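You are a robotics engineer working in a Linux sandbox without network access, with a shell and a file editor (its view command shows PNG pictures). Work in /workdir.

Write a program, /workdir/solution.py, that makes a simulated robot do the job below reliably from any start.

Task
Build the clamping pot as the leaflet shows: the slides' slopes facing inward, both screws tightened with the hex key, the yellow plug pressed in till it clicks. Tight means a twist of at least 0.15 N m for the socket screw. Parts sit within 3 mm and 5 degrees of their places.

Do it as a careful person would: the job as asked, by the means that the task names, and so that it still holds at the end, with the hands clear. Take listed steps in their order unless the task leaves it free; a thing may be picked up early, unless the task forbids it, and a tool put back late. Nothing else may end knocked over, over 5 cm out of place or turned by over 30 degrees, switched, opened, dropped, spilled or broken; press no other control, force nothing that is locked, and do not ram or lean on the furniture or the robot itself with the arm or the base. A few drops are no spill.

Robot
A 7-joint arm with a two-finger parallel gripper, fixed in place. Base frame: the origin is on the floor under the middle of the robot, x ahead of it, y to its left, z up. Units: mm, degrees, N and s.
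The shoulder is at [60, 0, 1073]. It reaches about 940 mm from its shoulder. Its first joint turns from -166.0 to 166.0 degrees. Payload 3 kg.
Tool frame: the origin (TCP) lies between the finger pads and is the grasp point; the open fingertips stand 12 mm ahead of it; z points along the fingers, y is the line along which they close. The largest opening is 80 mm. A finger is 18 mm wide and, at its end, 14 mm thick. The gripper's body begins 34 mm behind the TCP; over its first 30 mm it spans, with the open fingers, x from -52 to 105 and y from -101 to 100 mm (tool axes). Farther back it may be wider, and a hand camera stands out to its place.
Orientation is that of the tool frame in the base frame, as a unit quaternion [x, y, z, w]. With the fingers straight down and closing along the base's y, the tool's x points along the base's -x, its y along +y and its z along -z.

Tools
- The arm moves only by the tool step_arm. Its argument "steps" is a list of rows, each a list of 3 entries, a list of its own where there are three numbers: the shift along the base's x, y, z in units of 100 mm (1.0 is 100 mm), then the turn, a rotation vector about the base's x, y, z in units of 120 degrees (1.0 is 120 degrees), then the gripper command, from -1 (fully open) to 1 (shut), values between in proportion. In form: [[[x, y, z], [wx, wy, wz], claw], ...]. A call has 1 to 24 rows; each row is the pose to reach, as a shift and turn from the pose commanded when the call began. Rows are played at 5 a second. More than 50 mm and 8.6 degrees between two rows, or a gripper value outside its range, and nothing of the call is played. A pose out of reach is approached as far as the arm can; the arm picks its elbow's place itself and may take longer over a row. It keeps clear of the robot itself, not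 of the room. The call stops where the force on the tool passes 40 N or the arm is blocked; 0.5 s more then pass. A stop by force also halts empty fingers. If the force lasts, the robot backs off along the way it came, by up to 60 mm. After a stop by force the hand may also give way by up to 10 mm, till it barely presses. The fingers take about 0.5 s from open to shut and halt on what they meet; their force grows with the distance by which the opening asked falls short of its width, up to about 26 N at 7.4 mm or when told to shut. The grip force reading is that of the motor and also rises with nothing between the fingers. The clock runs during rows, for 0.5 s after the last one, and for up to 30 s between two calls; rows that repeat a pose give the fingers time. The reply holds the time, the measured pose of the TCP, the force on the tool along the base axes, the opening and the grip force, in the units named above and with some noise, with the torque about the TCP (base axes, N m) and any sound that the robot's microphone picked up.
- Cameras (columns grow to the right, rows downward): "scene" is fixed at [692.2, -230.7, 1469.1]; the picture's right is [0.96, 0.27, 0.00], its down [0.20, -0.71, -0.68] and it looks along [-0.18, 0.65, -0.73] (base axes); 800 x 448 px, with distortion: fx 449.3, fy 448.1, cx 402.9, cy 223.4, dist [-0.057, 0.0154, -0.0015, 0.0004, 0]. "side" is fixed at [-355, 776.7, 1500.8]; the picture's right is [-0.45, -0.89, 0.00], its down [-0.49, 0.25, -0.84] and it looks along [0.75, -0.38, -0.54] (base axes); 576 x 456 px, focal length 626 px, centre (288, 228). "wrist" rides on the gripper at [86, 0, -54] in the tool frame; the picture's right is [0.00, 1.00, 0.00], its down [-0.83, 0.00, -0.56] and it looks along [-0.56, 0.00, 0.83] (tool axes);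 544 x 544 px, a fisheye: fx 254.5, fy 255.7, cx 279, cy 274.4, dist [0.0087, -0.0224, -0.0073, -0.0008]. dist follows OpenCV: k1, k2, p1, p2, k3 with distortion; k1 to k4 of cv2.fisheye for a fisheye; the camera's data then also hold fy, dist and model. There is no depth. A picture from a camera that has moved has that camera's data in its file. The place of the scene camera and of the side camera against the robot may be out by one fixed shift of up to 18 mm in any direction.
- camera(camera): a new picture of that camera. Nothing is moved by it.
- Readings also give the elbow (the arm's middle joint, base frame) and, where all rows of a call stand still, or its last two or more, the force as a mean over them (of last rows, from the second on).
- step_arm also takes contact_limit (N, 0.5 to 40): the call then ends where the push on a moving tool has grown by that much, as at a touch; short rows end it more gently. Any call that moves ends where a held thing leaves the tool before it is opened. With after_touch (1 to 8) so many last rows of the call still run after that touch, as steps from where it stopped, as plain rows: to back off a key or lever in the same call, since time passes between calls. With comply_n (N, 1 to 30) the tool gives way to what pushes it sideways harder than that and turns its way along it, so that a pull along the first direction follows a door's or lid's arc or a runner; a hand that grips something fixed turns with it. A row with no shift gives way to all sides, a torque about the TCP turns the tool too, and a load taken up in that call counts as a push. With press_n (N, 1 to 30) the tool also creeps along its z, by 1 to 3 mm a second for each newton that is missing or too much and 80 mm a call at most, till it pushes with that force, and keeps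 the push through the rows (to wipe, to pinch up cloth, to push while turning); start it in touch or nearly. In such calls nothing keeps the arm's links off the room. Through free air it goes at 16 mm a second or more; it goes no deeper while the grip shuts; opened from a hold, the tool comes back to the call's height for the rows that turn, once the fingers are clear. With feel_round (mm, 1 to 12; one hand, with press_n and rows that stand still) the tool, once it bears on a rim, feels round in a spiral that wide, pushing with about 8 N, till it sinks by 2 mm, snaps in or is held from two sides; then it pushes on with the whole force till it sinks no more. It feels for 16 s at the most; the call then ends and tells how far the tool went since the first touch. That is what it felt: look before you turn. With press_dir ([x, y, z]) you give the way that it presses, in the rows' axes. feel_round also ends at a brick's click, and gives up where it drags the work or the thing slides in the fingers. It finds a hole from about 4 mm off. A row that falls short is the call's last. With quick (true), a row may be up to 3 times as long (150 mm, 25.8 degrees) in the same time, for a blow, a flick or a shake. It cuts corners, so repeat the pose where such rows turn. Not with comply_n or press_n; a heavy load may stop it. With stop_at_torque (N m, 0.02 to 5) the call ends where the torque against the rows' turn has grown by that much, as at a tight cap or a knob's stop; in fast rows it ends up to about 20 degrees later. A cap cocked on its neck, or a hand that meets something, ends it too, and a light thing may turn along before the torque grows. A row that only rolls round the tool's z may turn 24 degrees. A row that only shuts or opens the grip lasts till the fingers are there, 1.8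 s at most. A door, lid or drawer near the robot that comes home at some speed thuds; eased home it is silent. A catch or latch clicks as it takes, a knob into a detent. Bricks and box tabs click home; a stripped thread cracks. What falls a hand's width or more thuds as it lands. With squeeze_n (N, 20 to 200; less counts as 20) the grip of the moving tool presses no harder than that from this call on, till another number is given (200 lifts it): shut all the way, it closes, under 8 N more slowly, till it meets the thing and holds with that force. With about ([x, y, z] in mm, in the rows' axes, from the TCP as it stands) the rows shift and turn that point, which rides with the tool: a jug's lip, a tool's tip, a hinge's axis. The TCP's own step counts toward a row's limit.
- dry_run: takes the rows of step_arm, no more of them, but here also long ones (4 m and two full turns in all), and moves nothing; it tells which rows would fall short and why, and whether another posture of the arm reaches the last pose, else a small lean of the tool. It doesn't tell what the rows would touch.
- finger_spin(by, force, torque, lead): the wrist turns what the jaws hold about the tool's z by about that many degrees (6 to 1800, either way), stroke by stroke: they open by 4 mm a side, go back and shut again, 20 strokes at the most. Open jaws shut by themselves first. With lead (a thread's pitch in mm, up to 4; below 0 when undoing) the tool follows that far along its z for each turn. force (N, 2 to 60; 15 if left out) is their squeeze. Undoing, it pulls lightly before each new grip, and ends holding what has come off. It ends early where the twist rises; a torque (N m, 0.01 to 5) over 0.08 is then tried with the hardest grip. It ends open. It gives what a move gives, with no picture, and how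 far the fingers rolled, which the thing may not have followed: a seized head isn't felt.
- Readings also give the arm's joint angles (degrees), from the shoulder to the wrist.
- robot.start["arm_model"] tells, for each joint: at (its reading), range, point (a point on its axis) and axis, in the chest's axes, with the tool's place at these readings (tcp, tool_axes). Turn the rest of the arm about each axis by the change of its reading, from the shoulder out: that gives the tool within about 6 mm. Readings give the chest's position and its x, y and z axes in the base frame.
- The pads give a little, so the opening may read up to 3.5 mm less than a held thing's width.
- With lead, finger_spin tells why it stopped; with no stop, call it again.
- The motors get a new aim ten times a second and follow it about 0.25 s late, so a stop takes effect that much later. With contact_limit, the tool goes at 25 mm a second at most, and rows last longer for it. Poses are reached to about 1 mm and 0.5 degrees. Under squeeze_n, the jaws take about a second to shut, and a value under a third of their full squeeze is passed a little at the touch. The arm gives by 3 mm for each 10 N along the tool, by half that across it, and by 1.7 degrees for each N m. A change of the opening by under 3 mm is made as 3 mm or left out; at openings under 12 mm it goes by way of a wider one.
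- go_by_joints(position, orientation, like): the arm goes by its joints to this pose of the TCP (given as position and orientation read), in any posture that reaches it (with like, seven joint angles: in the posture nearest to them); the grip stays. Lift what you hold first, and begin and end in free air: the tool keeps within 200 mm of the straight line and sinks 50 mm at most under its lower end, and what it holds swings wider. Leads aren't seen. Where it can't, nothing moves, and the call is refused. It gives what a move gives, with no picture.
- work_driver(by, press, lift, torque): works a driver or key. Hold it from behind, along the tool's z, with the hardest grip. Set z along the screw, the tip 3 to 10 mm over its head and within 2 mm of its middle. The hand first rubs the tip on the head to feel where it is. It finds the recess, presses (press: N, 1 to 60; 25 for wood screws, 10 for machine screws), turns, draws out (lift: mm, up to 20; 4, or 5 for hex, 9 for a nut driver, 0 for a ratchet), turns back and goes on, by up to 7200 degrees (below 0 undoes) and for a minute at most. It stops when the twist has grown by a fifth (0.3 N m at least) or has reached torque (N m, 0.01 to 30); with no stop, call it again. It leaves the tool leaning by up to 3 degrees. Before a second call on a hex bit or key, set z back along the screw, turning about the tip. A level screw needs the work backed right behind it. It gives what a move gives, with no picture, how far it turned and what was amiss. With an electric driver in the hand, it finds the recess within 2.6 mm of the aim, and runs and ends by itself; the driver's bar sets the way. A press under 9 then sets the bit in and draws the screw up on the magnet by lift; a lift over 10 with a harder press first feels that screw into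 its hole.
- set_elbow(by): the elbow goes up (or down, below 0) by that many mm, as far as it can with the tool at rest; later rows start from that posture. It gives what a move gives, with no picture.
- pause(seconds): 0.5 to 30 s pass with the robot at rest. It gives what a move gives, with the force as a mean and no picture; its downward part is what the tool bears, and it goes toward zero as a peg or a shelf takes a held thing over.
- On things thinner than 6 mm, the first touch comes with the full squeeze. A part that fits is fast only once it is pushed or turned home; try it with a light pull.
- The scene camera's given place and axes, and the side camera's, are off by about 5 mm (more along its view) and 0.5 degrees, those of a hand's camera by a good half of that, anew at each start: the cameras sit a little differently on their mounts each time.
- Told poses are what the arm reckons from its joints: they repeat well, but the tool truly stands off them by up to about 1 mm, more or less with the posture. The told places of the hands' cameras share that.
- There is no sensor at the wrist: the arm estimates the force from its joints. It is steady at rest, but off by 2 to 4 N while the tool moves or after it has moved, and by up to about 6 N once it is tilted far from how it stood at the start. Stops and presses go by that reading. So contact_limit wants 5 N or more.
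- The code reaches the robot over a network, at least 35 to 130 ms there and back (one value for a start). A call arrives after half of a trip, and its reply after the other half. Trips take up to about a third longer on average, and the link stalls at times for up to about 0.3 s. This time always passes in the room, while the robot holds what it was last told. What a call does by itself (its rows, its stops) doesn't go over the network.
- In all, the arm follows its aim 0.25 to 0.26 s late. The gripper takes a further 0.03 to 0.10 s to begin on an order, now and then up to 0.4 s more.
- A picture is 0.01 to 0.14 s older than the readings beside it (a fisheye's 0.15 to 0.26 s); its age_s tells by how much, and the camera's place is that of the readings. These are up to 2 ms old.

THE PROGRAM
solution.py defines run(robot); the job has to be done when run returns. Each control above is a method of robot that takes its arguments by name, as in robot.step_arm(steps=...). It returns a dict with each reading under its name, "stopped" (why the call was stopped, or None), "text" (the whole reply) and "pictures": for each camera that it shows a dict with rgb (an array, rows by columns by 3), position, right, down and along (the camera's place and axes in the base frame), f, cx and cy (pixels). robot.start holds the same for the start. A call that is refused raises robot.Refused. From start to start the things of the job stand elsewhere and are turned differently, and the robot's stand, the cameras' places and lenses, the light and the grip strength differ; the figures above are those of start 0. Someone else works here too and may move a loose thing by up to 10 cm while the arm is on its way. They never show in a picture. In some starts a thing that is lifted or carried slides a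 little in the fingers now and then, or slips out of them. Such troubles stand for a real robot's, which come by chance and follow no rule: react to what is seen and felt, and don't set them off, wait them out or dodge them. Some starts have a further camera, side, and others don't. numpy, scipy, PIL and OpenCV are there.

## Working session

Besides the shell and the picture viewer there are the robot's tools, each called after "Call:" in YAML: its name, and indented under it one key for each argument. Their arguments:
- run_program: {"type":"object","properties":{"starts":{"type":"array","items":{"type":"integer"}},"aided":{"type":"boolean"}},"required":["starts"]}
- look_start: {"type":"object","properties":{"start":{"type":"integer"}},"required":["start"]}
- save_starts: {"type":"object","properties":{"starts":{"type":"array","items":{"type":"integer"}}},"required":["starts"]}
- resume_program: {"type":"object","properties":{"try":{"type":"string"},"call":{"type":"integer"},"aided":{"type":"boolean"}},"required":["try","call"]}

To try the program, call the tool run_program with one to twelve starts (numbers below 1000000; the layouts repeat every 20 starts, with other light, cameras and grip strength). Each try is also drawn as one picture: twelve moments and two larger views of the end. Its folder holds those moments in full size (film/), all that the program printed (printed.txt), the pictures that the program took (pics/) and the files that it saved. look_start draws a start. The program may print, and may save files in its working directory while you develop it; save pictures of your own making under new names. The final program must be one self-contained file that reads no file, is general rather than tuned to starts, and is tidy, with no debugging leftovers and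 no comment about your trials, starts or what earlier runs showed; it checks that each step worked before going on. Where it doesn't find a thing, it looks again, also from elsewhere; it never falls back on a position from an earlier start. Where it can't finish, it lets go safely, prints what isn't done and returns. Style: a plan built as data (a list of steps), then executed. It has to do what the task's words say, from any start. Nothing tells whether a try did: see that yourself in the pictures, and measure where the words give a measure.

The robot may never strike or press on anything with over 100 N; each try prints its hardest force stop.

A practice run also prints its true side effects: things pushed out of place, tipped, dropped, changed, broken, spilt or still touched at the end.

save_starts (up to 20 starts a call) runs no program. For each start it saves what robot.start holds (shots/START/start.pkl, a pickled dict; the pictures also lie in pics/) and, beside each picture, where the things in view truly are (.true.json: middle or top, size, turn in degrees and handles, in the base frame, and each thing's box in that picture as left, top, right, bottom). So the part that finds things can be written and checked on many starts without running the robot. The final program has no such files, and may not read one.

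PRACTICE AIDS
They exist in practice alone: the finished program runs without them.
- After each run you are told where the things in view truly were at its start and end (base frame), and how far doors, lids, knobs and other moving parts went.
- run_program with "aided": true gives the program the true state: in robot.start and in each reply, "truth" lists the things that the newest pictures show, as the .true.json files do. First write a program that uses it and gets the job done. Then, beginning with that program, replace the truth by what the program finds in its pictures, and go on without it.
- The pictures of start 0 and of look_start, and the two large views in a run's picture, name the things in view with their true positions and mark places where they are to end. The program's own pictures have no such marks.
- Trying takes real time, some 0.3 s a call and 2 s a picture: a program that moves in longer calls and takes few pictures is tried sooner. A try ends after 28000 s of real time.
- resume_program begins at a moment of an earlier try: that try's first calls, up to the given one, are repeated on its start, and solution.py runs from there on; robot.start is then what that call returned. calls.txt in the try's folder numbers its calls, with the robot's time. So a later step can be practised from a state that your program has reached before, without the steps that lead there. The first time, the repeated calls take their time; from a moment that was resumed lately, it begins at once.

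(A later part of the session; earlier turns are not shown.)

```bash
cd /workdir && tail -5 drop1.txt && ls && wc -l src/*.py
```

```text
212 L12 slide r4 [132. -91. -24.] >2 -10/50w22n c5 2s
213 L13 slide r0 [21. 25.  8.] seat 0/0s14 c8 1s
214 L14 slide r4 [ 22. 106. -36.] >1 -10/50 c5 3s
215 L15 bush r1 [149.   8.  -6.] >1 -20/-20A c2 1s
216 L16 plug r2 [ -97. -154.  -12.] >1 -30/48 c5 6s
__pycache__
build.sh
cache
cam.py
crops.py
dbg.py
dbg2.py
dbg3.py
det.py
dev.py
devrun.py
dims.py
drop1.txt
ed.py
evalclose.py
evaldet.py
evaldrop.py
evalexam.py
evalplan.py
evalstock.py
evaltumble.py
exp.py
fit0.py
keyv.py
kits.pkl
lib.py
m2.py
m6.pkl
mont.py
pics
pinmap.py
pins.py
runs
shots
show.py
solution.py
src
start0
state14.pkl
t1.py
truth.py
truths.json
vw.py
   229 src/10_geometry.py
   225 src/20_shapes.py
   246 src/30_vision.py
   142 src/40_arm.py
   342 src/50_find.py
    61 src/60_reach.py
   203 src/65_grasp.py
   229 src/70_bench.py
   340 src/80_job.py
    70 src/90_plan.py
  2087 total
```

```bash
cd /workdir && cat src/10_geometry.py src/20_shapes.py src/30_vision.py
```

```text
"""Builds the clamping pot: finds the kit, fits its parts in the leaflet's order and checks each one.

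Lengths are in mm and angles in degrees. A pose is a 4 x 4 matrix in the robot's base frame.
"""
import collections
import contextlib
import functools
import itertools
from dataclasses import dataclass, replace
from typing import Callable

import cv2
import numpy as np
from scipy import ndimage
from scipy.spatial import ConvexHull
from scipy.spatial.transform import Rotation

# ---------------------------------------------------------------- geometry

X, Y, Z = np.eye(3)


def unit(v):
    return v / (np.linalg.norm(v, axis=-1, keepdims=True) + 1e-12)


def wrap(angle, period=360.0):
    return (angle + period / 2) % period - period / 2


def heading(v):
    return np.degrees(np.arctan2(v[1], v[0]))


def level(angle):
    """The level unit vector with this heading."""
    return np.array([np.cos(np.radians(angle)), np.sin(np.radians(angle)), 0.0])


def angle_between(a, b):
    return np.degrees(np.arccos(np.clip(unit(a) @ unit(b), -1, 1)))


def turn(vector):
    """The rotation matrix of a rotation vector."""
    return cv2.Rodrigues(np.radians(np.asarray(vector, float)))[0]


def turn_of(matrix):
    return Rotation.from_matrix(matrix[:3, :3]).as_rotvec(degrees=True)


def swing(a, b):
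    """The shortest rotation that takes direction a to direction b."""
    axis = np.cross(a, b)
    if np.linalg.norm(axis) < 1e-9:
        axis = np.cross(a, X if abs(unit(a)[0]) < 0.9 else Y)
    return turn(unit(axis) * angle_between(a, b))


def pose_of(position=(0, 0, 0), rotation=None):
    pose = np.eye(4)
    pose[:3, 3] = position
    if rotation is not None:
        pose[:3, :3] = rotation
    return pose


def upright(position, yaw=0.0):
    return pose_of(position, turn(Z * yaw))


def inverse(pose):
    return pose_of(-pose[:3, :3].T @ pose[:3, 3], pose[:3, :3].T)


def carry(pose, points):
    return np.asarray(points, float) @ pose[:3, :3].T + pose[:3, 3]


def shifted(pose, shift):
    return pose_of(pose[:3, 3] + shift, pose[:3, :3])


def nudged(pose, change):
    """The pose after a shift (change[:3]) and a turn about its own origin (change[3:])."""
    return pose_of(pose[:3, 3] + change[:3], turn(change[3:]) @ pose[:3, :3])


def change_between(start, end):
    return np.r_[end[:3, 3] - start[:3, 3], turn_of(end[:3, :3] @ start[:3, :3].T)]


def ring(radius, count, centre=(0, 0, 0)):
    angles = (np.arange(count) + 0.5) * 2 * np.pi / count
    return np.c_[np.cos(angles), np.sin(angles), 0 * angles] * radius + centre


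def box(xs, ys, zs):
    return np.array(list(itertools.product(xs, ys, zs)), float)


def drum(radius, low, high, chamfer=0.0):
    rims = {(radius - chamfer, low), (radius, low + chamfer), (radius, high - chamfer), (radius - chamfer, high)}
    return np.vstack([ring(r, 16 if radius < 10 else 32, Z * z) for r, z in sorted(rims)])


def along(a, b, step):
    count = max(1, int(round(np.linalg.norm(b - a) / step)))
    return a + (b - a) * ((np.arange(count) + 0.5) / count)[:, None]


class Solid:
    """A convex body."""

    def __init__(self, corners):
        hull = ConvexHull(corners)
        self.corners = hull.points[hull.vertices]
        self.planes, face = np.unique(hull.equations.round(5), axis=0, return_inverse=True)
        self.middle = (self.corners.min(0) + self.corners.max(0)) / 2
        self.radius = np.linalg.norm(self.corners - self.middle, axis=1).max()
        self.ridges = [(*hull.points[np.delete(hull.simplices[i], k)], (face.flat[i], face.flat[j]))
                       for (i, k), j in np.ndenumerate(hull.neighbors)
                       if i < j and hull.equations[i, :3] @ hull.equations[j, :3] < 0.9999]

    def gaps(self, points):
        """How far each point lies outside each face."""
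        return points @ self.planes[:, :3].T + self.planes[:, 3]

    def hides(self, points, eye, margin):
        """Whether the body, grown by margin, stands between each point and the eye."""
        hidden = np.zeros(len(points), bool)
        beside = np.linalg.norm(self.middle - eye) ** 2 - (unit(points - eye) @ (self.middle - eye)) ** 2
        near = beside < (self.radius + 2 * abs(margin)) ** 2
        if near.any():
            start = self.gaps(points[near]) - margin
            rate = self.gaps(eye) - margin - start + 1e-12
            crossing = -start / rate
            enters = np.where(rate < 0, crossing, 0).max(1, initial=0)
            hidden[near] = enters < np.where(rate > 0, crossing, 1).min(1, initial=1)
        return hidden

    def tops(self, pose, points):
        """The height of the body's top over each of the points, which lie at height 0; 0 where it is not there."""
        gaps, rate = self.gaps(carry(inverse(pose), points)), self.planes[:, :3] @ pose[2, :3] + 1e-9
        top = (-gaps[..., rate > 0] / rate[rate > 0]).min(-1)
        return top * (top >= (-gaps[..., rate < 0] / rate[rate < 0]).max(-1))


class Shape:
    """A rigid thing in its own axes: convex bodies, and the edges that a camera can see on it."""

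    def __init__(self, step=2.0):
        self.step = step
        self.solids, self.outlines = [], []
        self.points, self.tangents = np.zeros((2, 0, 3))

    @property
    def corners(self):
        return np.vstack([solid.corners for solid in self.solids])

    def body(self, corners):
        self.solids.append(Solid(corners))
        return self

    def outlined(self, corners):
        """A body whose outline shows, wherever it is seen from."""
        solid = self.body(corners).solids[-1]
        samples = [(point, unit(b - a), faces) for a, b, faces in solid.ridges for point in along(a, b, self.step)]
        self.outlines.append((solid, *map(np.array, zip(*samples))))
        return self

    def line(self, a, b):
        a, b = np.array(a, float), np.array(b, float)
        points = along(a, b, self.step)
        return self.edge(points, np.tile(unit(b - a), (len(points), 1)))

    def circle(self, radius, centre):
        points = ring(radius, max(16, int(2 * np.pi * radius / self.step)))
        return self.edge(points + centre, unit(np.cross(Z, points)))

    def edge(self, points, tangents):
        self.points, self.tangents = np.vstack([self.points, points]), np.vstack([self.tangents, tangents])
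        return self

    def hides(self, pose, points, eye, margin):
        back = inverse(pose)
        points, eye = carry(back, points), carry(back, eye)
        return np.any([solid.hides(points, eye, margin) for solid in self.solids], axis=0)

    def edges_from(self, eye, outline_only=False):
        """Points and tangents of the edges that show from the eye. An outline runs with the body on its left."""
        points, tangents = ([], []) if outline_only else ([self.points], [self.tangents])
        for solid, spots, ways, faces in self.outlines:
            facing = solid.gaps(eye)[faces] > 0
            spots, ways = (array[facing[:, 0] != facing[:, 1]] for array in (spots, ways))
            points.append(spots)
            tangents.append(ways * np.sign((np.cross(spots - eye, ways) * (spots - solid.middle)).sum(1))[:, None])
        points, tangents = np.vstack(points), np.vstack(tangents)
        shown = ~self.hides(np.eye(4), points, eye, -0.12)
        if outline_only:
            shown &= ~self.hides(np.eye(4), points + 60 * unit(points - eye), eye, -0.4)
        return points[shown], tangents[shown]


class Room:
    """Things that the hand has to keep clear of."""

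    def __init__(self, things):
        self.bodies = [(carry(thing.pose, solid.corners), solid.planes[:, :3] @ thing.pose[:3, :3].T, thing.pose[:3, :3].T)
                       for thing in things for solid in thing.shape.solids]
        self.low, self.high = (np.array([end(body[0], 0) for body in self.bodies]) for end in (np.min, np.max))

    def clearance(self, shape, pose, sweep, enough):
        """The least gap, up to enough, between the things and a shape that is shifted from its pose by sweep."""
        for solid in shape.solids:
            corners = carry(pose, solid.corners)
            corners = np.vstack([corners, corners + sweep])
            apart = np.maximum(self.low - corners.max(0), corners.min(0) - self.high).max(1)
            for index in np.flatnonzero(apart < enough):
                others, normals, axes = self.bodies[index]
                edges = np.vstack([axes, pose[:3, :3].T, sweep])
                across = unit(np.cross(edges[:, None], edges[3:]).reshape(-1, 3))
                ways = np.vstack([normals, solid.planes[:, :3] @ pose[:3, :3].T, across]).T
                ours, theirs = corners @ ways, others @ ways
                enough = min(enough, np.maximum(ours.min(0) - theirs.max(0), theirs.min(0) - ours.max(0)).max())
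                if enough <= 0:
                    return 0.0
        return enough


# ---------------------------------------------------------------- the things and their sizes

BENCH_GUESS = 740.0          # the height at which the first look for the kit is aimed
HOUSING_HEIGHT, TRAY_HEIGHT, MAT_HEIGHT = 44.5, 24.0, 12.0
HOLE = 32.5                  # the dowel and screw holes lie at (+-HOLE, +-HOLE)
DOWEL_HOLES = [(HOLE, HOLE), (-HOLE, -HOLE)]
SCREW_HOLES = [(HOLE, -HOLE), (-HOLE, HOLE)]
COVER_DISC, COVER_HEIGHT = 17.5, 31.5
TRAY_HOLES = [(-52, -68.3), (-12, -68.3), (-52, -112), (-12, -112)]
PLUG_POCKET, KEY_HOLDER = (50, -112), (50.2, -58.2)
KEY_GRIP, KEY_DEPTH = 97.0, 42.0        # from the key's tip to the middle of its handle, and to the holder's mouth
OWN_SPACE = 205.0            # farther than this beyond the middle of the mat, the bench belongs to another job
LEAFLET_UP = turn(X * -30) @ Z
LEAFLET_PICTURES = [(-94.6, 34.5, 52), (105.7, 26, 52)]      # the middles of the two blue covers in its lowest row


def housing_shape():
    """Its origin is the middle of its top face."""
    shape = Shape(2.5).body(drum(65, -HOUSING_HEIGHT, 0)).circle(65, (0, 0, 0))
    shape.body(box((-85, 85), (-75, 75), (-HOUSING_HEIGHT, 12 - HOUSING_HEIGHT)))
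    for quarter in range(4):
        arm = turn(Z * 90 * quarter)
        for a, b in (((17, 8.2), (58, 8.2)), ((17, -8.2), (58, -8.2)), ((59.45, -7), (59.45, 7))):
            shape.line(arm @ (*a, 0), arm @ (*b, 0))
    for hole in DOWEL_HOLES:
        shape.circle(7.5, (*hole, 0))
    return shape


def slab_shape(width, length, height):
    """Its origin is the middle of its top face."""
    shape = Shape(6).body(box((-width / 2, width / 2), (-length / 2, length / 2), (-height, 0)))
    for side in (-0.5, 0.5):
        shape.line((side * width, 7 - length / 2, 0), (side * width, length / 2 - 7, 0))
        shape.line((7 - width / 2, side * length, 0), (width / 2 - 7, side * length, 0))
    return shape


def tray_shape():
    shape = slab_shape(160, 280, TRAY_HEIGHT).body(drum(8, 0, 24) + (*KEY_HOLDER, 0))
    for hole in TRAY_HOLES:
        shape.circle(4.5, (*hole, 0))
    return shape


def leaflet_shape():
    """Its origin is the middle of its foot, and it leans back toward y, where the room ends."""
    face = np.array([X * x + LEAFLET_UP * up for x in (-212, 212) for up in (0, 308)])
    shape = Shape(8).body(np.vstack([face, face[1::2] * (1, 1, 0)])).body(box((-700, 700), (170, 600), (0, 600)))
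    for a, b in ((0, 1), (0, 2), (2, 3)):
        shape.line(face[a], face[b])
    return shape


def cover_shape():
    """Its origin is the middle of its underside."""
    shape = Shape(2.5).outlined(drum(65, 0, COVER_DISC)).outlined(drum(27, COVER_DISC, COVER_HEIGHT))
    for hole in DOWEL_HOLES:
        shape.circle(7.5, (*hole, COVER_DISC)).circle(4.2, (*hole, COVER_DISC))
    for hole in SCREW_HOLES:
        shape.circle(4.5, (*hole, COVER_DISC))
    return shape.circle(15.25, (0, 0, COVER_HEIGHT)).circle(27, (0, 0, COVER_HEIGHT))


def slide_shape():
    """Its origin is the middle of its box, and its slope looks along -x."""
    profile = ((11, -8), (11, 8), (-1, 8), (-11, -2), (-11, -8))
    shape = Shape(1.5).outlined([(x, y, z) for x, z in profile for y in (-8, 8)])
    for a, b, _ in shape.solids[0].ridges:
        shape.line(a, b)
    return shape


def handle_shape():
    """The orange part of the key. The origin is the key's tip, and the handle lies along x."""
    handle = [box((-x, x), (-y, y), (KEY_GRIP - z, KEY_GRIP + z)) for x, y, z in ((38, 5, 5), (34, 9, 6), (34, 6, 9))]
    return Shape(2.0).outlined(np.vstack(handle)).outlined(drum(6.5, 76, 89))


@functools.lru_cache(maxsize=None)
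def hand_shape(opening):
    """The two fingers and the hand's body, in the tool's axes."""
    shape = Shape()
    for side in (1, -1):
        def at(xs, ys, zs):
            return box(xs, side * (opening / 2 + np.array(ys)), zs)
        shape.body(at((-9, 9), (0, 14), (-6, 12)))
        shape.body(np.vstack([at((-9, 9), (8, 14), (-6,)), at((-10.5, 10.5), (14, 26.5), (-22,)),
                              at((-10.5, 10.5), (3, 26.5), (-34,))]))
    return shape.body(np.vstack([box((-21, 21), (-102, 102), (-100, -34)), box((-30, 30), (-35, 35), (-100,))]))


def bulk_shape():
    """The hand's body, its box, its camera and the flange, in the tool's axes."""
    camera = [(x, y, z) for x, z in ((97, -46), (111, -66), (89, -82), (74, -61)) for y in (-16, 16)]
    shape = Shape().body(box((-21, 21), (-102, 102), (-100, -34))).body(box((-52, -21), (-22, 22), (-100, -49)))
    return shape.body(np.vstack([camera, box((21,), (-16, 16), (-110, -62))])).body(drum(56, -265, -100))


def wrist_shape():
    """What stands out behind the flange, with x toward the shoulder."""
    return Shape().body([(*(r * level(a))[:2], z) for r, z in ((110, -155), (150, -210), (110, -265)) for a in range(-90, 91, 30)])


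BULK, WRIST = bulk_shape(), wrist_shape()
HOUSING, TRAY, MAT = housing_shape(), tray_shape(), slab_shape(130, 205, MAT_HEIGHT)
LEAFLET, COVER, SLIDE, HANDLE = leaflet_shape(), cover_shape(), slide_shape(), handle_shape()
KEY = handle_shape().outlined(drum(3.2, 0, 76.5, 0.5))
SHAFT = Shape(2.0).outlined(drum(3.2, 0, 76.5, 0.5)).body(HANDLE.corners)
KEY_TIP = Shape(0.8).outlined(drum(3.2, 0, 20, 0.5))
BUSH = Shape(1.5).outlined(drum(14.7, 0, 30, 1.0)).circle(10.9, (0, 0, 30))
SPRING = Shape(1.5).outlined(drum(8, -10.2, 10.2, 1.0))
PIN = Shape(1.0).outlined(drum(4, 0, 30, 1.4))
SCREW = Shape(1.0).outlined(drum(3.6, 0, 26, 1.2)).outlined(drum(6.5, 24.8, 32.8, 0.5))
PLUG = Shape(2.0).outlined(drum(15, 0, 9, 1.0)).outlined(drum(19.3, 8.5, 19, 1.2))


def patch(shape, xs, ys, zs):
    """The points of a millimetre grid between these bounds that lie in the shape."""
    points = box(*(np.linspace(min(ends), max(ends), int(np.ptp(ends)) + 1) for ends in (xs, ys, zs)))
    return points[np.any([solid.gaps(points).max(1) < 0 for solid in shape.solids], axis=0)]


def turns(step, flip_at=None):
    """The poses in which a round part looks the same; with flip_at, also upside down about that height."""
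    flips = [np.eye(4)] + ([] if flip_at is None else [pose_of(2 * flip_at * Z, turn(180 * Y))])
< truncated lines 358-425 >
KINDS = {kind.name: kind for kind in (
    Kind("bench", Shape().body(box((-2000, 2000), (-2000, 2000), (-30, 0)))),
    Kind("other job", Shape().body(box((0, 600), (-400, 400), (0, 90)))),
    Kind("key's room", Shape().body(drum(40, 60, 88) + (*KEY_HOLDER, 0))),
    Kind("housing", HOUSING), Kind("tray", TRAY, "cream"), Kind("mat", MAT, "dark"), Kind("leaflet", LEAFLET),
    Kind("cover", COVER, "blue", rests=[(-Z, 180)], twins=turns(180),
         pinches=[Pinch(level(yaw), 54, patch(COVER, [0], [0], [18.5, 31])) for yaw in range(0, 180, 30)],
         greens=np.vstack([ring(6, 12, (*hole, COVER_DISC)) for hole in DOWEL_HOLES])),
    Kind("key", KEY, "orange", rests=[(Y - 0.06 * Z, 360)], twins=turns(180), painted=HANDLE, shaft=SHAFT,
         nests=[upright((*KEY_HOLDER, -18), yaw) for yaw in range(0, 180, 5)],
         pinches=[Pinch(X, 6.5, patch(KEY, [0], [0], [34, 62])), Pinch(Z, 18, patch(KEY, [19, 30], [-5, 5], [KEY_GRIP]))]),
    Kind("plug", PLUG, "yellow", rests=[STANDING, (X, 360), (Z, 0)], twins=turns(15), tips=(-12, 12), crisp=False,
         nests=[upright((*PLUG_POCKET, -7))], pinches=[Pinch(Y, 38, patch(PLUG, [0], [0], [9.5, 18]))]),
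    Kind("bush", BUSH, "black", rests=[STANDING, (X, 180)], twins=turns(15, 15),
         pinches=[Pinch(Y, 30, patch(BUSH, [0], [0], [1, 29]))]),
    Kind("slide", SLIDE, "yellow", 4, rests=[(down, 360) for down in (-Z, X, Y, -Y, Z, Z - X)], tips=(-30, -15, 15, 30),
         pinches=[Pinch(Y, 16, patch(SLIDE, [-10.5, 10.5], [0], [-7.5, 7.5])),
                  Pinch(Z, 16, patch(SLIDE, [-0.5, 10.5], [-7.5, 7.5], [0])),
                  Pinch(X, 22, patch(SLIDE, [0], [-7.5, 7.5], [-7.5, -2.5]))]),
    Kind("spring", SPRING, "red", 4, rests=[(X, 180), STANDING], twins=turns(15, 0), crisp=False, sill=5.0,
         pinches=[Pinch(Y, 16, patch(SPRING, [0], [0], [-9, 9])), Pinch(Z, 20.5, patch(SPRING, [-7, 7], [-7, 7], [0]))]),
    Kind("screw", SCREW, "black", 2, rests=[(X - 0.14 * Z, 360), (Z, 0), STANDING], twins=turns(15), tips=(-8, 8),
         nests=[upright((*hole, -18)) for hole in TRAY_HOLES[:2]],
         pinches=[Pinch(Y, 13, patch(SCREW, [0], [0], [25.5, 32.5])), Pinch(Y, 8, patch(SCREW, [0], [0], [5, 24])),
                  Pinch(Z, 33, patch(SCREW, [-2, 2], [-2, 2], [16.5]))]),
    Kind("pin", PIN, None, 2, rests=[STANDING, (X, 180)], twins=turns(15, 15),
         nests=[upright((*hole, -18)) for hole in TRAY_HOLES[2:]],
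         pinches=[Pinch(Y, 8, patch(PIN, [0], [0], [1.5, 28.5])), Pinch(Z, 30, patch(PIN, [-2, 2], [-2, 2], [15]))]),
)}


# ---------------------------------------------------------------- pictures

class View:
    """One picture with its camera. For the wrist camera, mount is the camera's pose in the tool's axes."""

    def __init__(self, picture, tool=None, opening=80.0, mount=None):
        self.image = picture["rgb"]
        self.focal = np.array([picture["f"], picture.get("fy", picture["f"])])
        self.centre = np.array([picture["cx"], picture["cy"]])
        self.fisheye = picture.get("model") == "fisheye"
        self.dist = np.array(picture.get("dist", np.zeros(5)), float)
        axes = np.array([picture["right"], picture["down"], picture["along"]], float).T
        self.told = pose_of(picture["position"], Rotation.from_matrix(axes).as_matrix())
        self.tool, self.opening = tool, opening
        self.pose = self.told if mount is None else tool @ mount

    @property
    def eye(self):
        return self.pose[:3, 3]

    def lens(self, points):
        """Pixels of points given in the camera's axes."""
        k = self.dist
        if self.fisheye:
            radius = np.hypot(points[..., 0], points[..., 1]) + 1e-9
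            angle = np.minimum(np.arctan2(radius, points[..., 2]), 1.3)
            square = angle * angle
            bent = angle * (1 + square * (k[0] + square * (k[1] + square * (k[2] + square * k[3]))))
            return points[..., :2] * (bent / radius)[..., None] * self.focal + self.centre
        x, y = np.moveaxis(points[..., :2] / np.maximum(points[..., 2:], 1e-3), -1, 0)
        r2 = x * x + y * y
        gain = 1 + np.polyval([k[4], k[1], k[0], 0], np.minimum(r2, 2))
        return np.stack([x * gain + 2 * k[2] * x * y + k[3] * (r2 + 2 * x * x),
                         y * gain + k[2] * (r2 + 2 * y * y) + 2 * k[3] * x * y], -1) * self.focal + self.centre

    def project(self, points):
        return self.lens((points - self.eye) @ self.pose[:3, :3])

    def within(self, pixels, border=8):
        size = np.array(self.image.shape[1::-1])
        inside = ((pixels > border) & (pixels < size - 1 - border)).all(-1)
        return inside & (np.linalg.norm(pixels - self.centre, axis=-1) < size[0] / 2 - border) if self.fisheye else inside

    def shows(self, points, things=(), margin=1.0):
        """Whether each point is in the picture and not behind the hand or one of the things."""
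        shown = self.within(self.project(points))
        if self.tool is not None:
            back = inverse(self.tool)
            local, eye = carry(back, points), carry(back, self.eye)
            for solid in hand(self.opening).solids:
                shown &= ~solid.hides(local, eye, min(margin, 1.0))
        for thing in things:
            shown &= ~thing.shape.hides(thing.pose, points, self.eye, margin)
        return shown

    def sample(self, image, points):
        return sample(image, self.project(points))

    @functools.lru_cache(maxsize=6)
    def smooth(self):
        return cv2.GaussianBlur(self.image.astype(np.float32), (0, 0), 0.7)

    @functools.lru_cache(maxsize=30)
    def mask(self, colour):
        """How much each pixel has of that colour, from 0 to 1. The picture's light grey parts count as white."""
        pixels = self.smooth()[::6, ::6].reshape(-1, 3)
        grey = pixels[(np.ptp(pixels, axis=1) < 0.2 * pixels.max(1)) & (pixels.min(1) > 25)]
        white = np.median(grey / grey.mean(1, keepdims=True), axis=0) * np.percentile(grey.mean(1), 65)
        return COLOURS[colour](*(plane / float(full) for plane, full in zip(cv2.split(self.smooth()), white)))


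def ramp(value, low, high):
    return np.clip((value - low) / (high - low), 0, 1)


def against_ground(light):
    """The brightness as a share of what it would be without small dark things."""
    return (light + 0.03) / (cv2.morphologyEx(light, cv2.MORPH_CLOSE, np.ones((71, 71))) + 0.03)


def above_ground(light):
    """By what share small bright things are brighter than what is around them."""
    light = cv2.GaussianBlur(light, (0, 0), 1.0)
    return (light - cv2.morphologyEx(light, cv2.MORPH_OPEN, cv2.getStructuringElement(cv2.MORPH_ELLIPSE, (19, 19)))) / (light + 0.3)


COLOURS = {
    "yellow": lambda r, g, b: ramp((np.minimum(r, g) - b) / (g + 0.12), 0.24, 0.44) * ramp(g / (r + 0.01), 0.5, 0.6),
    "red": lambda r, g, b: ramp((r - np.maximum(g, b)) / (r + 0.12), 0.25, 0.45) * ramp((g - b) / (r + 0.12), 0.2, 0.1),
    "orange": lambda r, g, b: ramp((r - g) / (r + 0.12), 0.3, 0.45) * ramp((g - b) / (r + 0.12), 0.06, 0.14),
    "blue": lambda r, g, b: ramp((b - r) / (b + 0.12), 0.2, 0.45) * ramp((b - g) / (b + 0.12), 0.05, 0.2),
    "green": lambda r, g, b: ramp((g - (r + b) / 2) / (g + 0.12), 0.05, 0.25) * ramp((g - r) / (g + 0.12), 0.02, 0.12),
    "cream": lambda r, g, b: ramp((r - b) / (r + 0.12), 0.05, 0.11) * ramp((r - b) / (r + 0.12), 0.45, 0.35),
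    "dark": lambda r, g, b: ramp(np.maximum(np.maximum(r, g), b), 0.75, 0.55),
    "black": lambda r, g, b: ramp(against_ground(np.maximum(np.maximum(r, g), b)), 0.72, 0.18),
    "shiny": lambda r, g, b: ramp(above_ground(b), 0.04, 0.2) * ramp(np.minimum(r, g) / (b + 0.01), 0.6, 0.8),
}


def hand(opening):
    return hand_shape(round(2 * opening) / 2)


def sample(image, pixels):
    """The image's values at any array of pixels."""
    flat = np.clip(pixels, -9, 9999).reshape(-1, 2).astype(np.float32)
    rows = np.pad(flat, ((0, 1024 - len(flat) % 1024), (0, 0))).reshape(-1, 1024, 2)
    values = cv2.remap(image, rows, None, cv2.INTER_LINEAR).reshape(-1, *image.shape[2:])
    return values[:len(flat)].reshape(*pixels.shape[:-1], *image.shape[2:])


def grid(centre, reach, step):
    """A level square of points around centre, indexed [y, x]."""
    offsets = np.arange(-reach, reach + step / 2, step)
    xs, ys = np.meshgrid(offsets, offsets)
    return np.stack([xs, ys, 0 * xs], -1) + centre


def peaks(score, least, spacing):
    """Indices of the local maxima above least, the highest first."""
    found = []
    tops = np.argwhere((score == ndimage.maximum_filter(score, 3)) & (score > least))
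    for index in sorted(tops, key=lambda i: -score[tuple(i)]):
        if all(np.hypot(*(index - other)) > spacing for other in found):
            found.append(index)
    return [tuple(index) for index in found]


# ---------------------------------------------------------------- fitting shapes to edges

@dataclass
class Edges:
    """Points of a shape's edges, and the lines in one picture on which they were found."""
    points: np.ndarray
    pixels: np.ndarray
    normals: np.ndarray
    weights: np.ndarray

    def misses(self, view, in_camera):
        """In pixels, for each of several poses in the camera's axes."""
        points = self.points @ in_camera[:, :3, :3].transpose(0, 2, 1) + in_camera[:, None, :3, 3]
        return ((view.lens(points) - self.pixels) * self.normals).sum(-1)

    def slopes(self, view, in_camera, changed):
        """The misses, and how they grow toward each of the slightly changed poses."""
        misses = self.misses(view, np.array([in_camera, *changed]))
        return misses[0], (misses[1:] - misses[0]).T

    def trust(self, misses, window):
        return self.weights / (1 + (misses / max(0.5, window / 4)) ** 2) ** 2


def outline(view, shape, pose, things, outline_only):
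    """The shape's edges that show in the view: their points, their pixels, and the ways along and across them."""
    points, tangents = shape.edges_from(carry(inverse(pose), view.eye), outline_only)
    shown = view.shows(carry(pose, points), things)
    points, tangents = points[shown], tangents[shown]
    pixels = view.project(carry(pose, points))
    forward = unit(view.project(carry(pose, points + 0.1 * tangents)) - pixels)
    return points, pixels, forward, forward[:, ::-1] * (-1, 1)


def find_edges(view, shape, pose, window, things=(), colour=None):
    """Looks up to window pixels to both sides of each edge of the shape for a step in the picture.

    With a colour, it looks along the outline for the place where that colour ends.
    """
    points, pixels, forward, normals = outline(view, shape, pose, things, colour is not None)
    offsets = np.arange(-window - 1.5, window + 1.6, 0.5)
    lines = pixels[:, None] + offsets[:, None] * normals[:, None]
    image = view.smooth() if colour is None else view.mask(colour)
    profile = sample(image, np.array([lines + side * forward[:, None] for side in (-1, 0, 1)])).mean(0)
    rise = profile[:, 2:] - profile[:, :-2]
    if colour is None:
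        grey = rise.mean(2, keepdims=True)
        steep = np.sqrt(grey[..., 0] ** 2 + 2 * ((rise - grey) ** 2).sum(2))
    else:
        steep = np.maximum(-25 * rise, 0)
    crest = (steep[:, 1:-1] >= steep[:, :-2]) & (steep[:, 1:-1] > steep[:, 2:])
    offsets = offsets[2:-2]
    best = np.argmax(crest * np.sqrt(steep[:, 1:-1]) * np.exp(-0.7 * (offsets / window) ** 2), axis=1)
    rows = np.arange(len(points))
    before, top, after = (steep[rows, best + i] for i in range(3))
    found = offsets[best] + 0.25 * (before - after) / np.minimum(before - 2 * top + after, -1e-6)
    weights = crest[rows, best] * ramp(top, 1.2, 5)
    return Edges(points, pixels + normals * np.clip(found, -99, 99)[:, None], normals, weights)


EDGE_NOISE = 0.7     # pixels
PROBES = 0.01 * np.eye(6)


def fit(shape, pose, views, spread, windows=(5, 3, 2, 1.5), things=(), colour=None):
    """Moves the shape onto the edges in the views. Returns its pose and the share of edges that agree.

    spread tells how far the pose may be out, along and about the base's axes.
    """
    stiffness = np.diag(1 / np.square(spread))
    guess, agree = pose, np.zeros(1)
    corners = carry(pose, np.vstack([shape.corners, shape.points, *(spots[::3] for _, spots, _, _ in shape.outlines)]))
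    hiders = [[thing for thing in things if thing.shape.hides(thing.pose, corners, view.eye, 4).any()] for view in views]
    for window in windows:
        found = [(view, find_edges(view, shape, pose, window, near, colour)) for view, near in zip(views, hiders)]
        for _ in range(3):
            matrix, pull, agree = stiffness.copy(), stiffness @ change_between(pose, guess), []
            changed = [nudged(pose, probe) for probe in PROBES]
            for view, edges in found:
                back = inverse(view.pose)
                misses, slopes = edges.slopes(view, back @ pose, [back @ other for other in changed])
                weighted = slopes.T * edges.trust(misses, window) / (0.01 * EDGE_NOISE ** 2)
                matrix += weighted @ slopes / 0.01
                pull -= weighted @ misses
                agree.append(edges.weights * np.exp(-0.5 * (misses / 0.8) ** 2))
            pose = nudged(pose, np.linalg.solve(matrix, pull))
    agree = np.concatenate(agree)
    return pose, agree.sum() / max(len(agree), 12)


def calibrate(views, sightings, mount):
    """Finds the wrist camera's true mount together with the housing's pose, from views all round it.

    sightings holds the housing's pose as each view alone gives it. Every view may also be a little
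    out by itself, as the arm's reckoning is.
    """
    housing = upright(sightings[0][:3, 3], heading(sightings[0][:, 0]))
    spread = np.r_[5, 5, 5, 0.5, 0.5, 0.5, 20, 20, 20, 0.02, 0.02, 20, np.tile([0.3] * 3 + [0.06] * 3, len(views))]
    state = np.zeros(len(spread))

    def in_camera(view, own):
        return inverse(nudged(view.tool @ nudged(mount, own[:6]), own[12:])) @ nudged(housing, own[6:12])

    found = [find_edges(view, HOUSING, sighting, 1.5) for view, sighting in zip(views, sightings)]
    for window in (200, 100, 20, 8, 4, 2, 2, 2):
        matrix, pull, agree = np.diag(1 / spread ** 2), -state / spread ** 2, []
        for i, (view, edges) in enumerate(zip(views, found)):
            slot = np.r_[:12, 12 + 6 * i:18 + 6 * i]
            changed = [in_camera(view, state[slot] + probe) for probe in 0.01 * np.eye(18)]
            misses, slopes = edges.slopes(view, in_camera(view, state[slot]), changed)
            weighted = slopes.T * edges.trust(misses, window) / (0.01 * EDGE_NOISE ** 2)
            matrix[np.ix_(slot, slot)] += weighted @ slopes / 0.01
            pull[slot] -= weighted @ misses
            agree.append(np.mean(edges.weights * np.exp(-0.5 * (misses / 0.8) ** 2)))
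        state += np.linalg.solve(matrix, pull)
    return nudged(mount, state[:6]), nudged(housing, state[6:12]), min(agree)
```

```bash
cd /workdir && sed -n 125,200p src/20_shapes.py; cat src/40_arm.py
```

```text
def turns(step, flip_at=None):
    """The poses in which a round part looks the same; with flip_at, also upside down about that height."""
    flips = [np.eye(4)] + ([] if flip_at is None else [pose_of(2 * flip_at * Z, turn(180 * Y))])
    return [upright((0, 0, 0), yaw) @ flip for yaw in range(0, 360, step) for flip in flips]


@dataclass
class Pinch:
    """Two opposite sides by which a part can be held, and the points midway between them that the pads can cover."""
    axis: np.ndarray
    width: float
    patch: np.ndarray


@dataclass(eq=False)
class Kind:
    name: str
    shape: Shape
    colour: str = None
    count: int = 1
    rests: list = ()        # the ways it can lie, the handiest first: what points down, and what turn it takes to look the same
    nests: list = ()        # its poses in the tray's holes
    pinches: list = ()
    twins: list = (np.eye(4),)
    tips: list = ()         # how far off a rest it may be let go, and still drop into it
    sill: float = 0.0       # how high above its underside the fingertips have to stay
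    crisp: bool = True      # whether it has sharp edges to fit, or only a coloured outline
    greens: list = ()       # points of it that are green
    painted: Shape = None   # the part of it that has the colour, if that is not the whole
    shaft: Shape = None     # the black rest of it, which stands out square to its x

    def __post_init__(self):
        self.painted = self.painted or self.shape
        corners = self.painted.corners
        self.middle = (corners.min(0) + corners.max(0)) / 2
        self.radius = np.linalg.norm(corners - self.middle, axis=1).max()
        self.grain = np.degrees(4 / self.radius)        # the least turn that is worth telling apart

    def resting(self, down, place=(0, 0, 0), yaw=0.0):
        """Its pose when it lies with that direction down and its middle over the place."""
        rotation = turn(Z * yaw) @ swing(np.array(down, float), -Z)
        lowest = (self.shape.corners @ rotation[2]).min()
        return pose_of(place - (rotation @ self.middle) * (1, 1, 0) - Z * lowest, rotation)


@dataclass(eq=False)
class Thing:
    kind: Kind
    pose: np.ndarray
    score: float = 1.0      # how well it matched the pictures

    @property
    def shape(self):
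        return self.kind.shape

    @property
    def middle(self):
        return carry(self.pose, self.kind.middle)

    @property
    def corners(self):
        return carry(self.pose, self.shape.corners)

    @property
    def rest(self):
        """The number of the rest that it is nearest to."""
        downs = np.array([-(self.pose @ twin)[2, :3] for twin in self.kind.twins])
        return int(np.argmax([(downs @ unit(down)).max() for down, _ in self.kind.rests] or [0]))


STANDING = (-Z, 0)
KINDS = {kind.name: kind for kind in (
    Kind("bench", Shape().body(box((-2000, 2000), (-2000, 2000), (-30, 0)))),
    Kind("other job", Shape().body(box((0, 600), (-400, 400), (0, 90)))),
    Kind("key's room", Shape().body(drum(40, 60, 88) + (*KEY_HOLDER, 0))),


# ---------------------------------------------------------------- the arm

DOWN = np.diag([-1.0, 1.0, -1.0])
SHOULDER = np.array([60.0, 0.0, 1073.0])
UPPER_ARM, FOREARM = 326.6, 392.8
LEAST_BEND = -26.0       # of the wrist
GIVE = np.array([0.15, 0.15, 0.3])      # mm for each newton
YAW_RANGE = (-105.0, 195.0)      # of the tool, against the direction in which the arm points


def tool_turn(yaw, tilt=0.0, roll=0.0):
    """Fingers down, the camera looking along yaw. A positive tilt lifts the camera's side."""
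    return turn(Z * yaw) @ turn(Y * tilt) @ turn(X * roll) @ DOWN


def lean_and_yaw(pose):
    """The tool's lean off the vertical (a rotation vector), and its yaw as the wrist joint has to count it."""
    lean = swing(-Z, pose[:3, 2])
    bearing = heading(pose[:3, 3] - 210 * pose[:3, 2] - SHOULDER)
    yaw = heading((lean.T @ pose[:3, :3] @ DOWN)[:, 0])
    return turn_of(lean), bearing + 45 + wrap(yaw - bearing - 45), bearing


def strain(pose):
    """Roughly how far the pose lies beyond what the arm reaches with ease; below zero it is within."""
    _, yaw, bearing = lean_and_yaw(pose)
    wrist = pose[:3, 3] - 210 * pose[:3, 2] - SHOULDER
    ahead = wrist @ pose[:3, 2]
    aside = np.sqrt(max(wrist @ wrist - ahead ** 2, 0)) - 88
    stretch = np.hypot(aside, ahead)
    forearm = np.arccos(np.clip((FOREARM ** 2 + stretch ** 2 - UPPER_ARM ** 2) / (2 * FOREARM * stretch), -1, 1))
    bend = np.degrees(np.arctan2(aside, ahead) - forearm) - 12
    return max(stretch - 708, 330 - stretch, 2 * (LEAST_BEND - bend), YAW_RANGE[0] - yaw + bearing, yaw - bearing - YAW_RANGE[1])


def between(start, end, step=45.0):
    """Poses from start (left out) to end, turning the way round that the wrist allows."""
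    (lean0, yaw0, _), (lean1, yaw1, _) = lean_and_yaw(start), lean_and_yaw(end)
    shift = end[:3, 3] - start[:3, 3]
    count = int(np.ceil(max(1e-3, np.linalg.norm(shift) / step, (np.linalg.norm(lean1 - lean0) + abs(yaw1 - yaw0)) / 8)))
    return [pose_of(start[:3, 3] + share * shift,
                    turn(lean0 + share * (lean1 - lean0)) @ tool_turn(yaw0 + share * (yaw1 - yaw0)))
            for share in np.arange(1, count + 1) / count]


class Arm:
    """Drives the robot to absolute poses and keeps its last readings."""

    def __init__(self, robot):
        self.robot, self.heard = robot, ""
        self.read(robot.start)
        self.aim, self.adrift = self.pose, True
        self.claw = float(np.clip(1 - self.opening / 40, -1, 1))
        self.first_picture = robot.start["pictures"]["wrist"]
        self.mount = inverse(self.pose) @ View(self.first_picture).told

    def read(self, reply):
        self.reply, self.text, self.stopped = reply, reply["text"], reply["stopped"]
        self.pose = pose_of(reply["position"], Rotation.from_quat(reply["orientation"]).as_matrix())
        self.opening, self.force = reply["gripper_width"], np.array(reply["force"], float)
        self.heard += "".join(line for line in self.text.splitlines() if line.startswith("heard"))

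    def rows(self, poses):
        rows, last = [], np.zeros(3)
        for pose in poses:
            change = change_between(self.aim, pose)
            last = min((change[3:] + extra * unit(change[3:]) for extra in (0, -360)), key=lambda way: np.linalg.norm(way - last))
            rows.append([(change[:3] / 100).tolist(), (last / 120).tolist(), self.claw])
        return rows

    def play(self, poses, **options):
        """Goes through the poses. Returns whether it came to the last one without a stop."""
        for first in range(0, len(poses), 24):
            batch = poses[first:first + 24]
            self.read(self.robot.step_arm(steps=self.rows(batch), **options))
            if self.stopped or "out of reach" in self.text or "press_n" in options:
                self.lose_aim()
                return False
            self.aim = batch[-1]
            at_rest = len(batch) > 1 and batch[-2] is batch[-1] and np.linalg.norm(self.force) < 5
            if at_rest and self.adrift and np.linalg.norm(self.pose[:3, 3] - self.aim[:3, 3]) > 0.8:
                self.aim = self.pose
            self.adrift &= not at_rest
        return True

    def lose_aim(self):
        """After a call that ends by itself, the aim is only known from where the tool is and how hard it presses."""
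        pressing = np.linalg.norm(self.force) > 4 and "now the measured one" not in self.text
        self.aim, self.adrift = shifted(self.pose, -GIVE * self.force * pressing), True

    def move(self, *poses, step=45.0, settle=1, **options):
        path = [self.aim]
        for pose in poses:
            path += between(path[-1], pose, step)
        return self.play(path[1:] + path[-1:] * settle, **options)

    def creep(self, *poses):
        """Goes slowly, and only till the tool touches something."""
        return self.move(*poses, step=2.0, contact_limit=8)

    def reaches(self, *poses):
        path = [self.aim]
        for pose in poses:
            steps = between(path[-1], pose)
            path += steps[::-(len(steps) // (24 // len(poses)) + 1)][::-1]
        return "fall short" not in self.robot.dry_run(steps=self.rows(path[1:]))["text"]

    def raise_elbow(self):
        """Leaning the tool swings the elbow aside, where it would stay."""
        if abs(level(lean_and_yaw(self.pose)[2] + 90) @ (self.reply["elbow"] - SHOULDER)) > 130:
            self.read(self.robot.set_elbow(by=250))

    def unwind(self):
        """Rises into the open and takes up a plain posture, as the wrist may have flipped over."""
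        for _ in range(12):
            if self.move(shifted(self.aim, Z * (SHOULDER[2] - self.aim[2, 3]))):
                break
        bearing = float(heading(self.pose[:3, 3] - SHOULDER))
        self.read(self.robot.go_by_joints(position=(SHOULDER + 450 * level(bearing)).tolist(),
                                          orientation=Rotation.from_matrix(tool_turn(bearing)).as_quat().tolist(),
                                          like=[bearing, -15, 0, 135, 0, 60, 0]))
        self.aim, self.adrift = self.pose, True

    def grip(self, opening):
        claw = float(np.clip(1 - opening / 40, -1, 1))
        if claw != self.claw:
            self.claw = claw
            self.play([self.aim] * 2)

    def look(self):
        return View(self.robot.camera(camera="wrist")["pictures"]["wrist"], self.pose, self.opening, self.mount)

    def view_from(self, tool):
        """What the camera would have in sight with the open hand at that pose."""
        return View(self.first_picture, tool, 80.0, self.mount)

    def pose_to_see(self, target, yaw, tilt, distance):
        """The tool pose that has the target in the middle of the wrist picture."""
        rotation = tool_turn(yaw, tilt)
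        return pose_of(target - rotation @ carry(self.mount, Z * distance), rotation)
```

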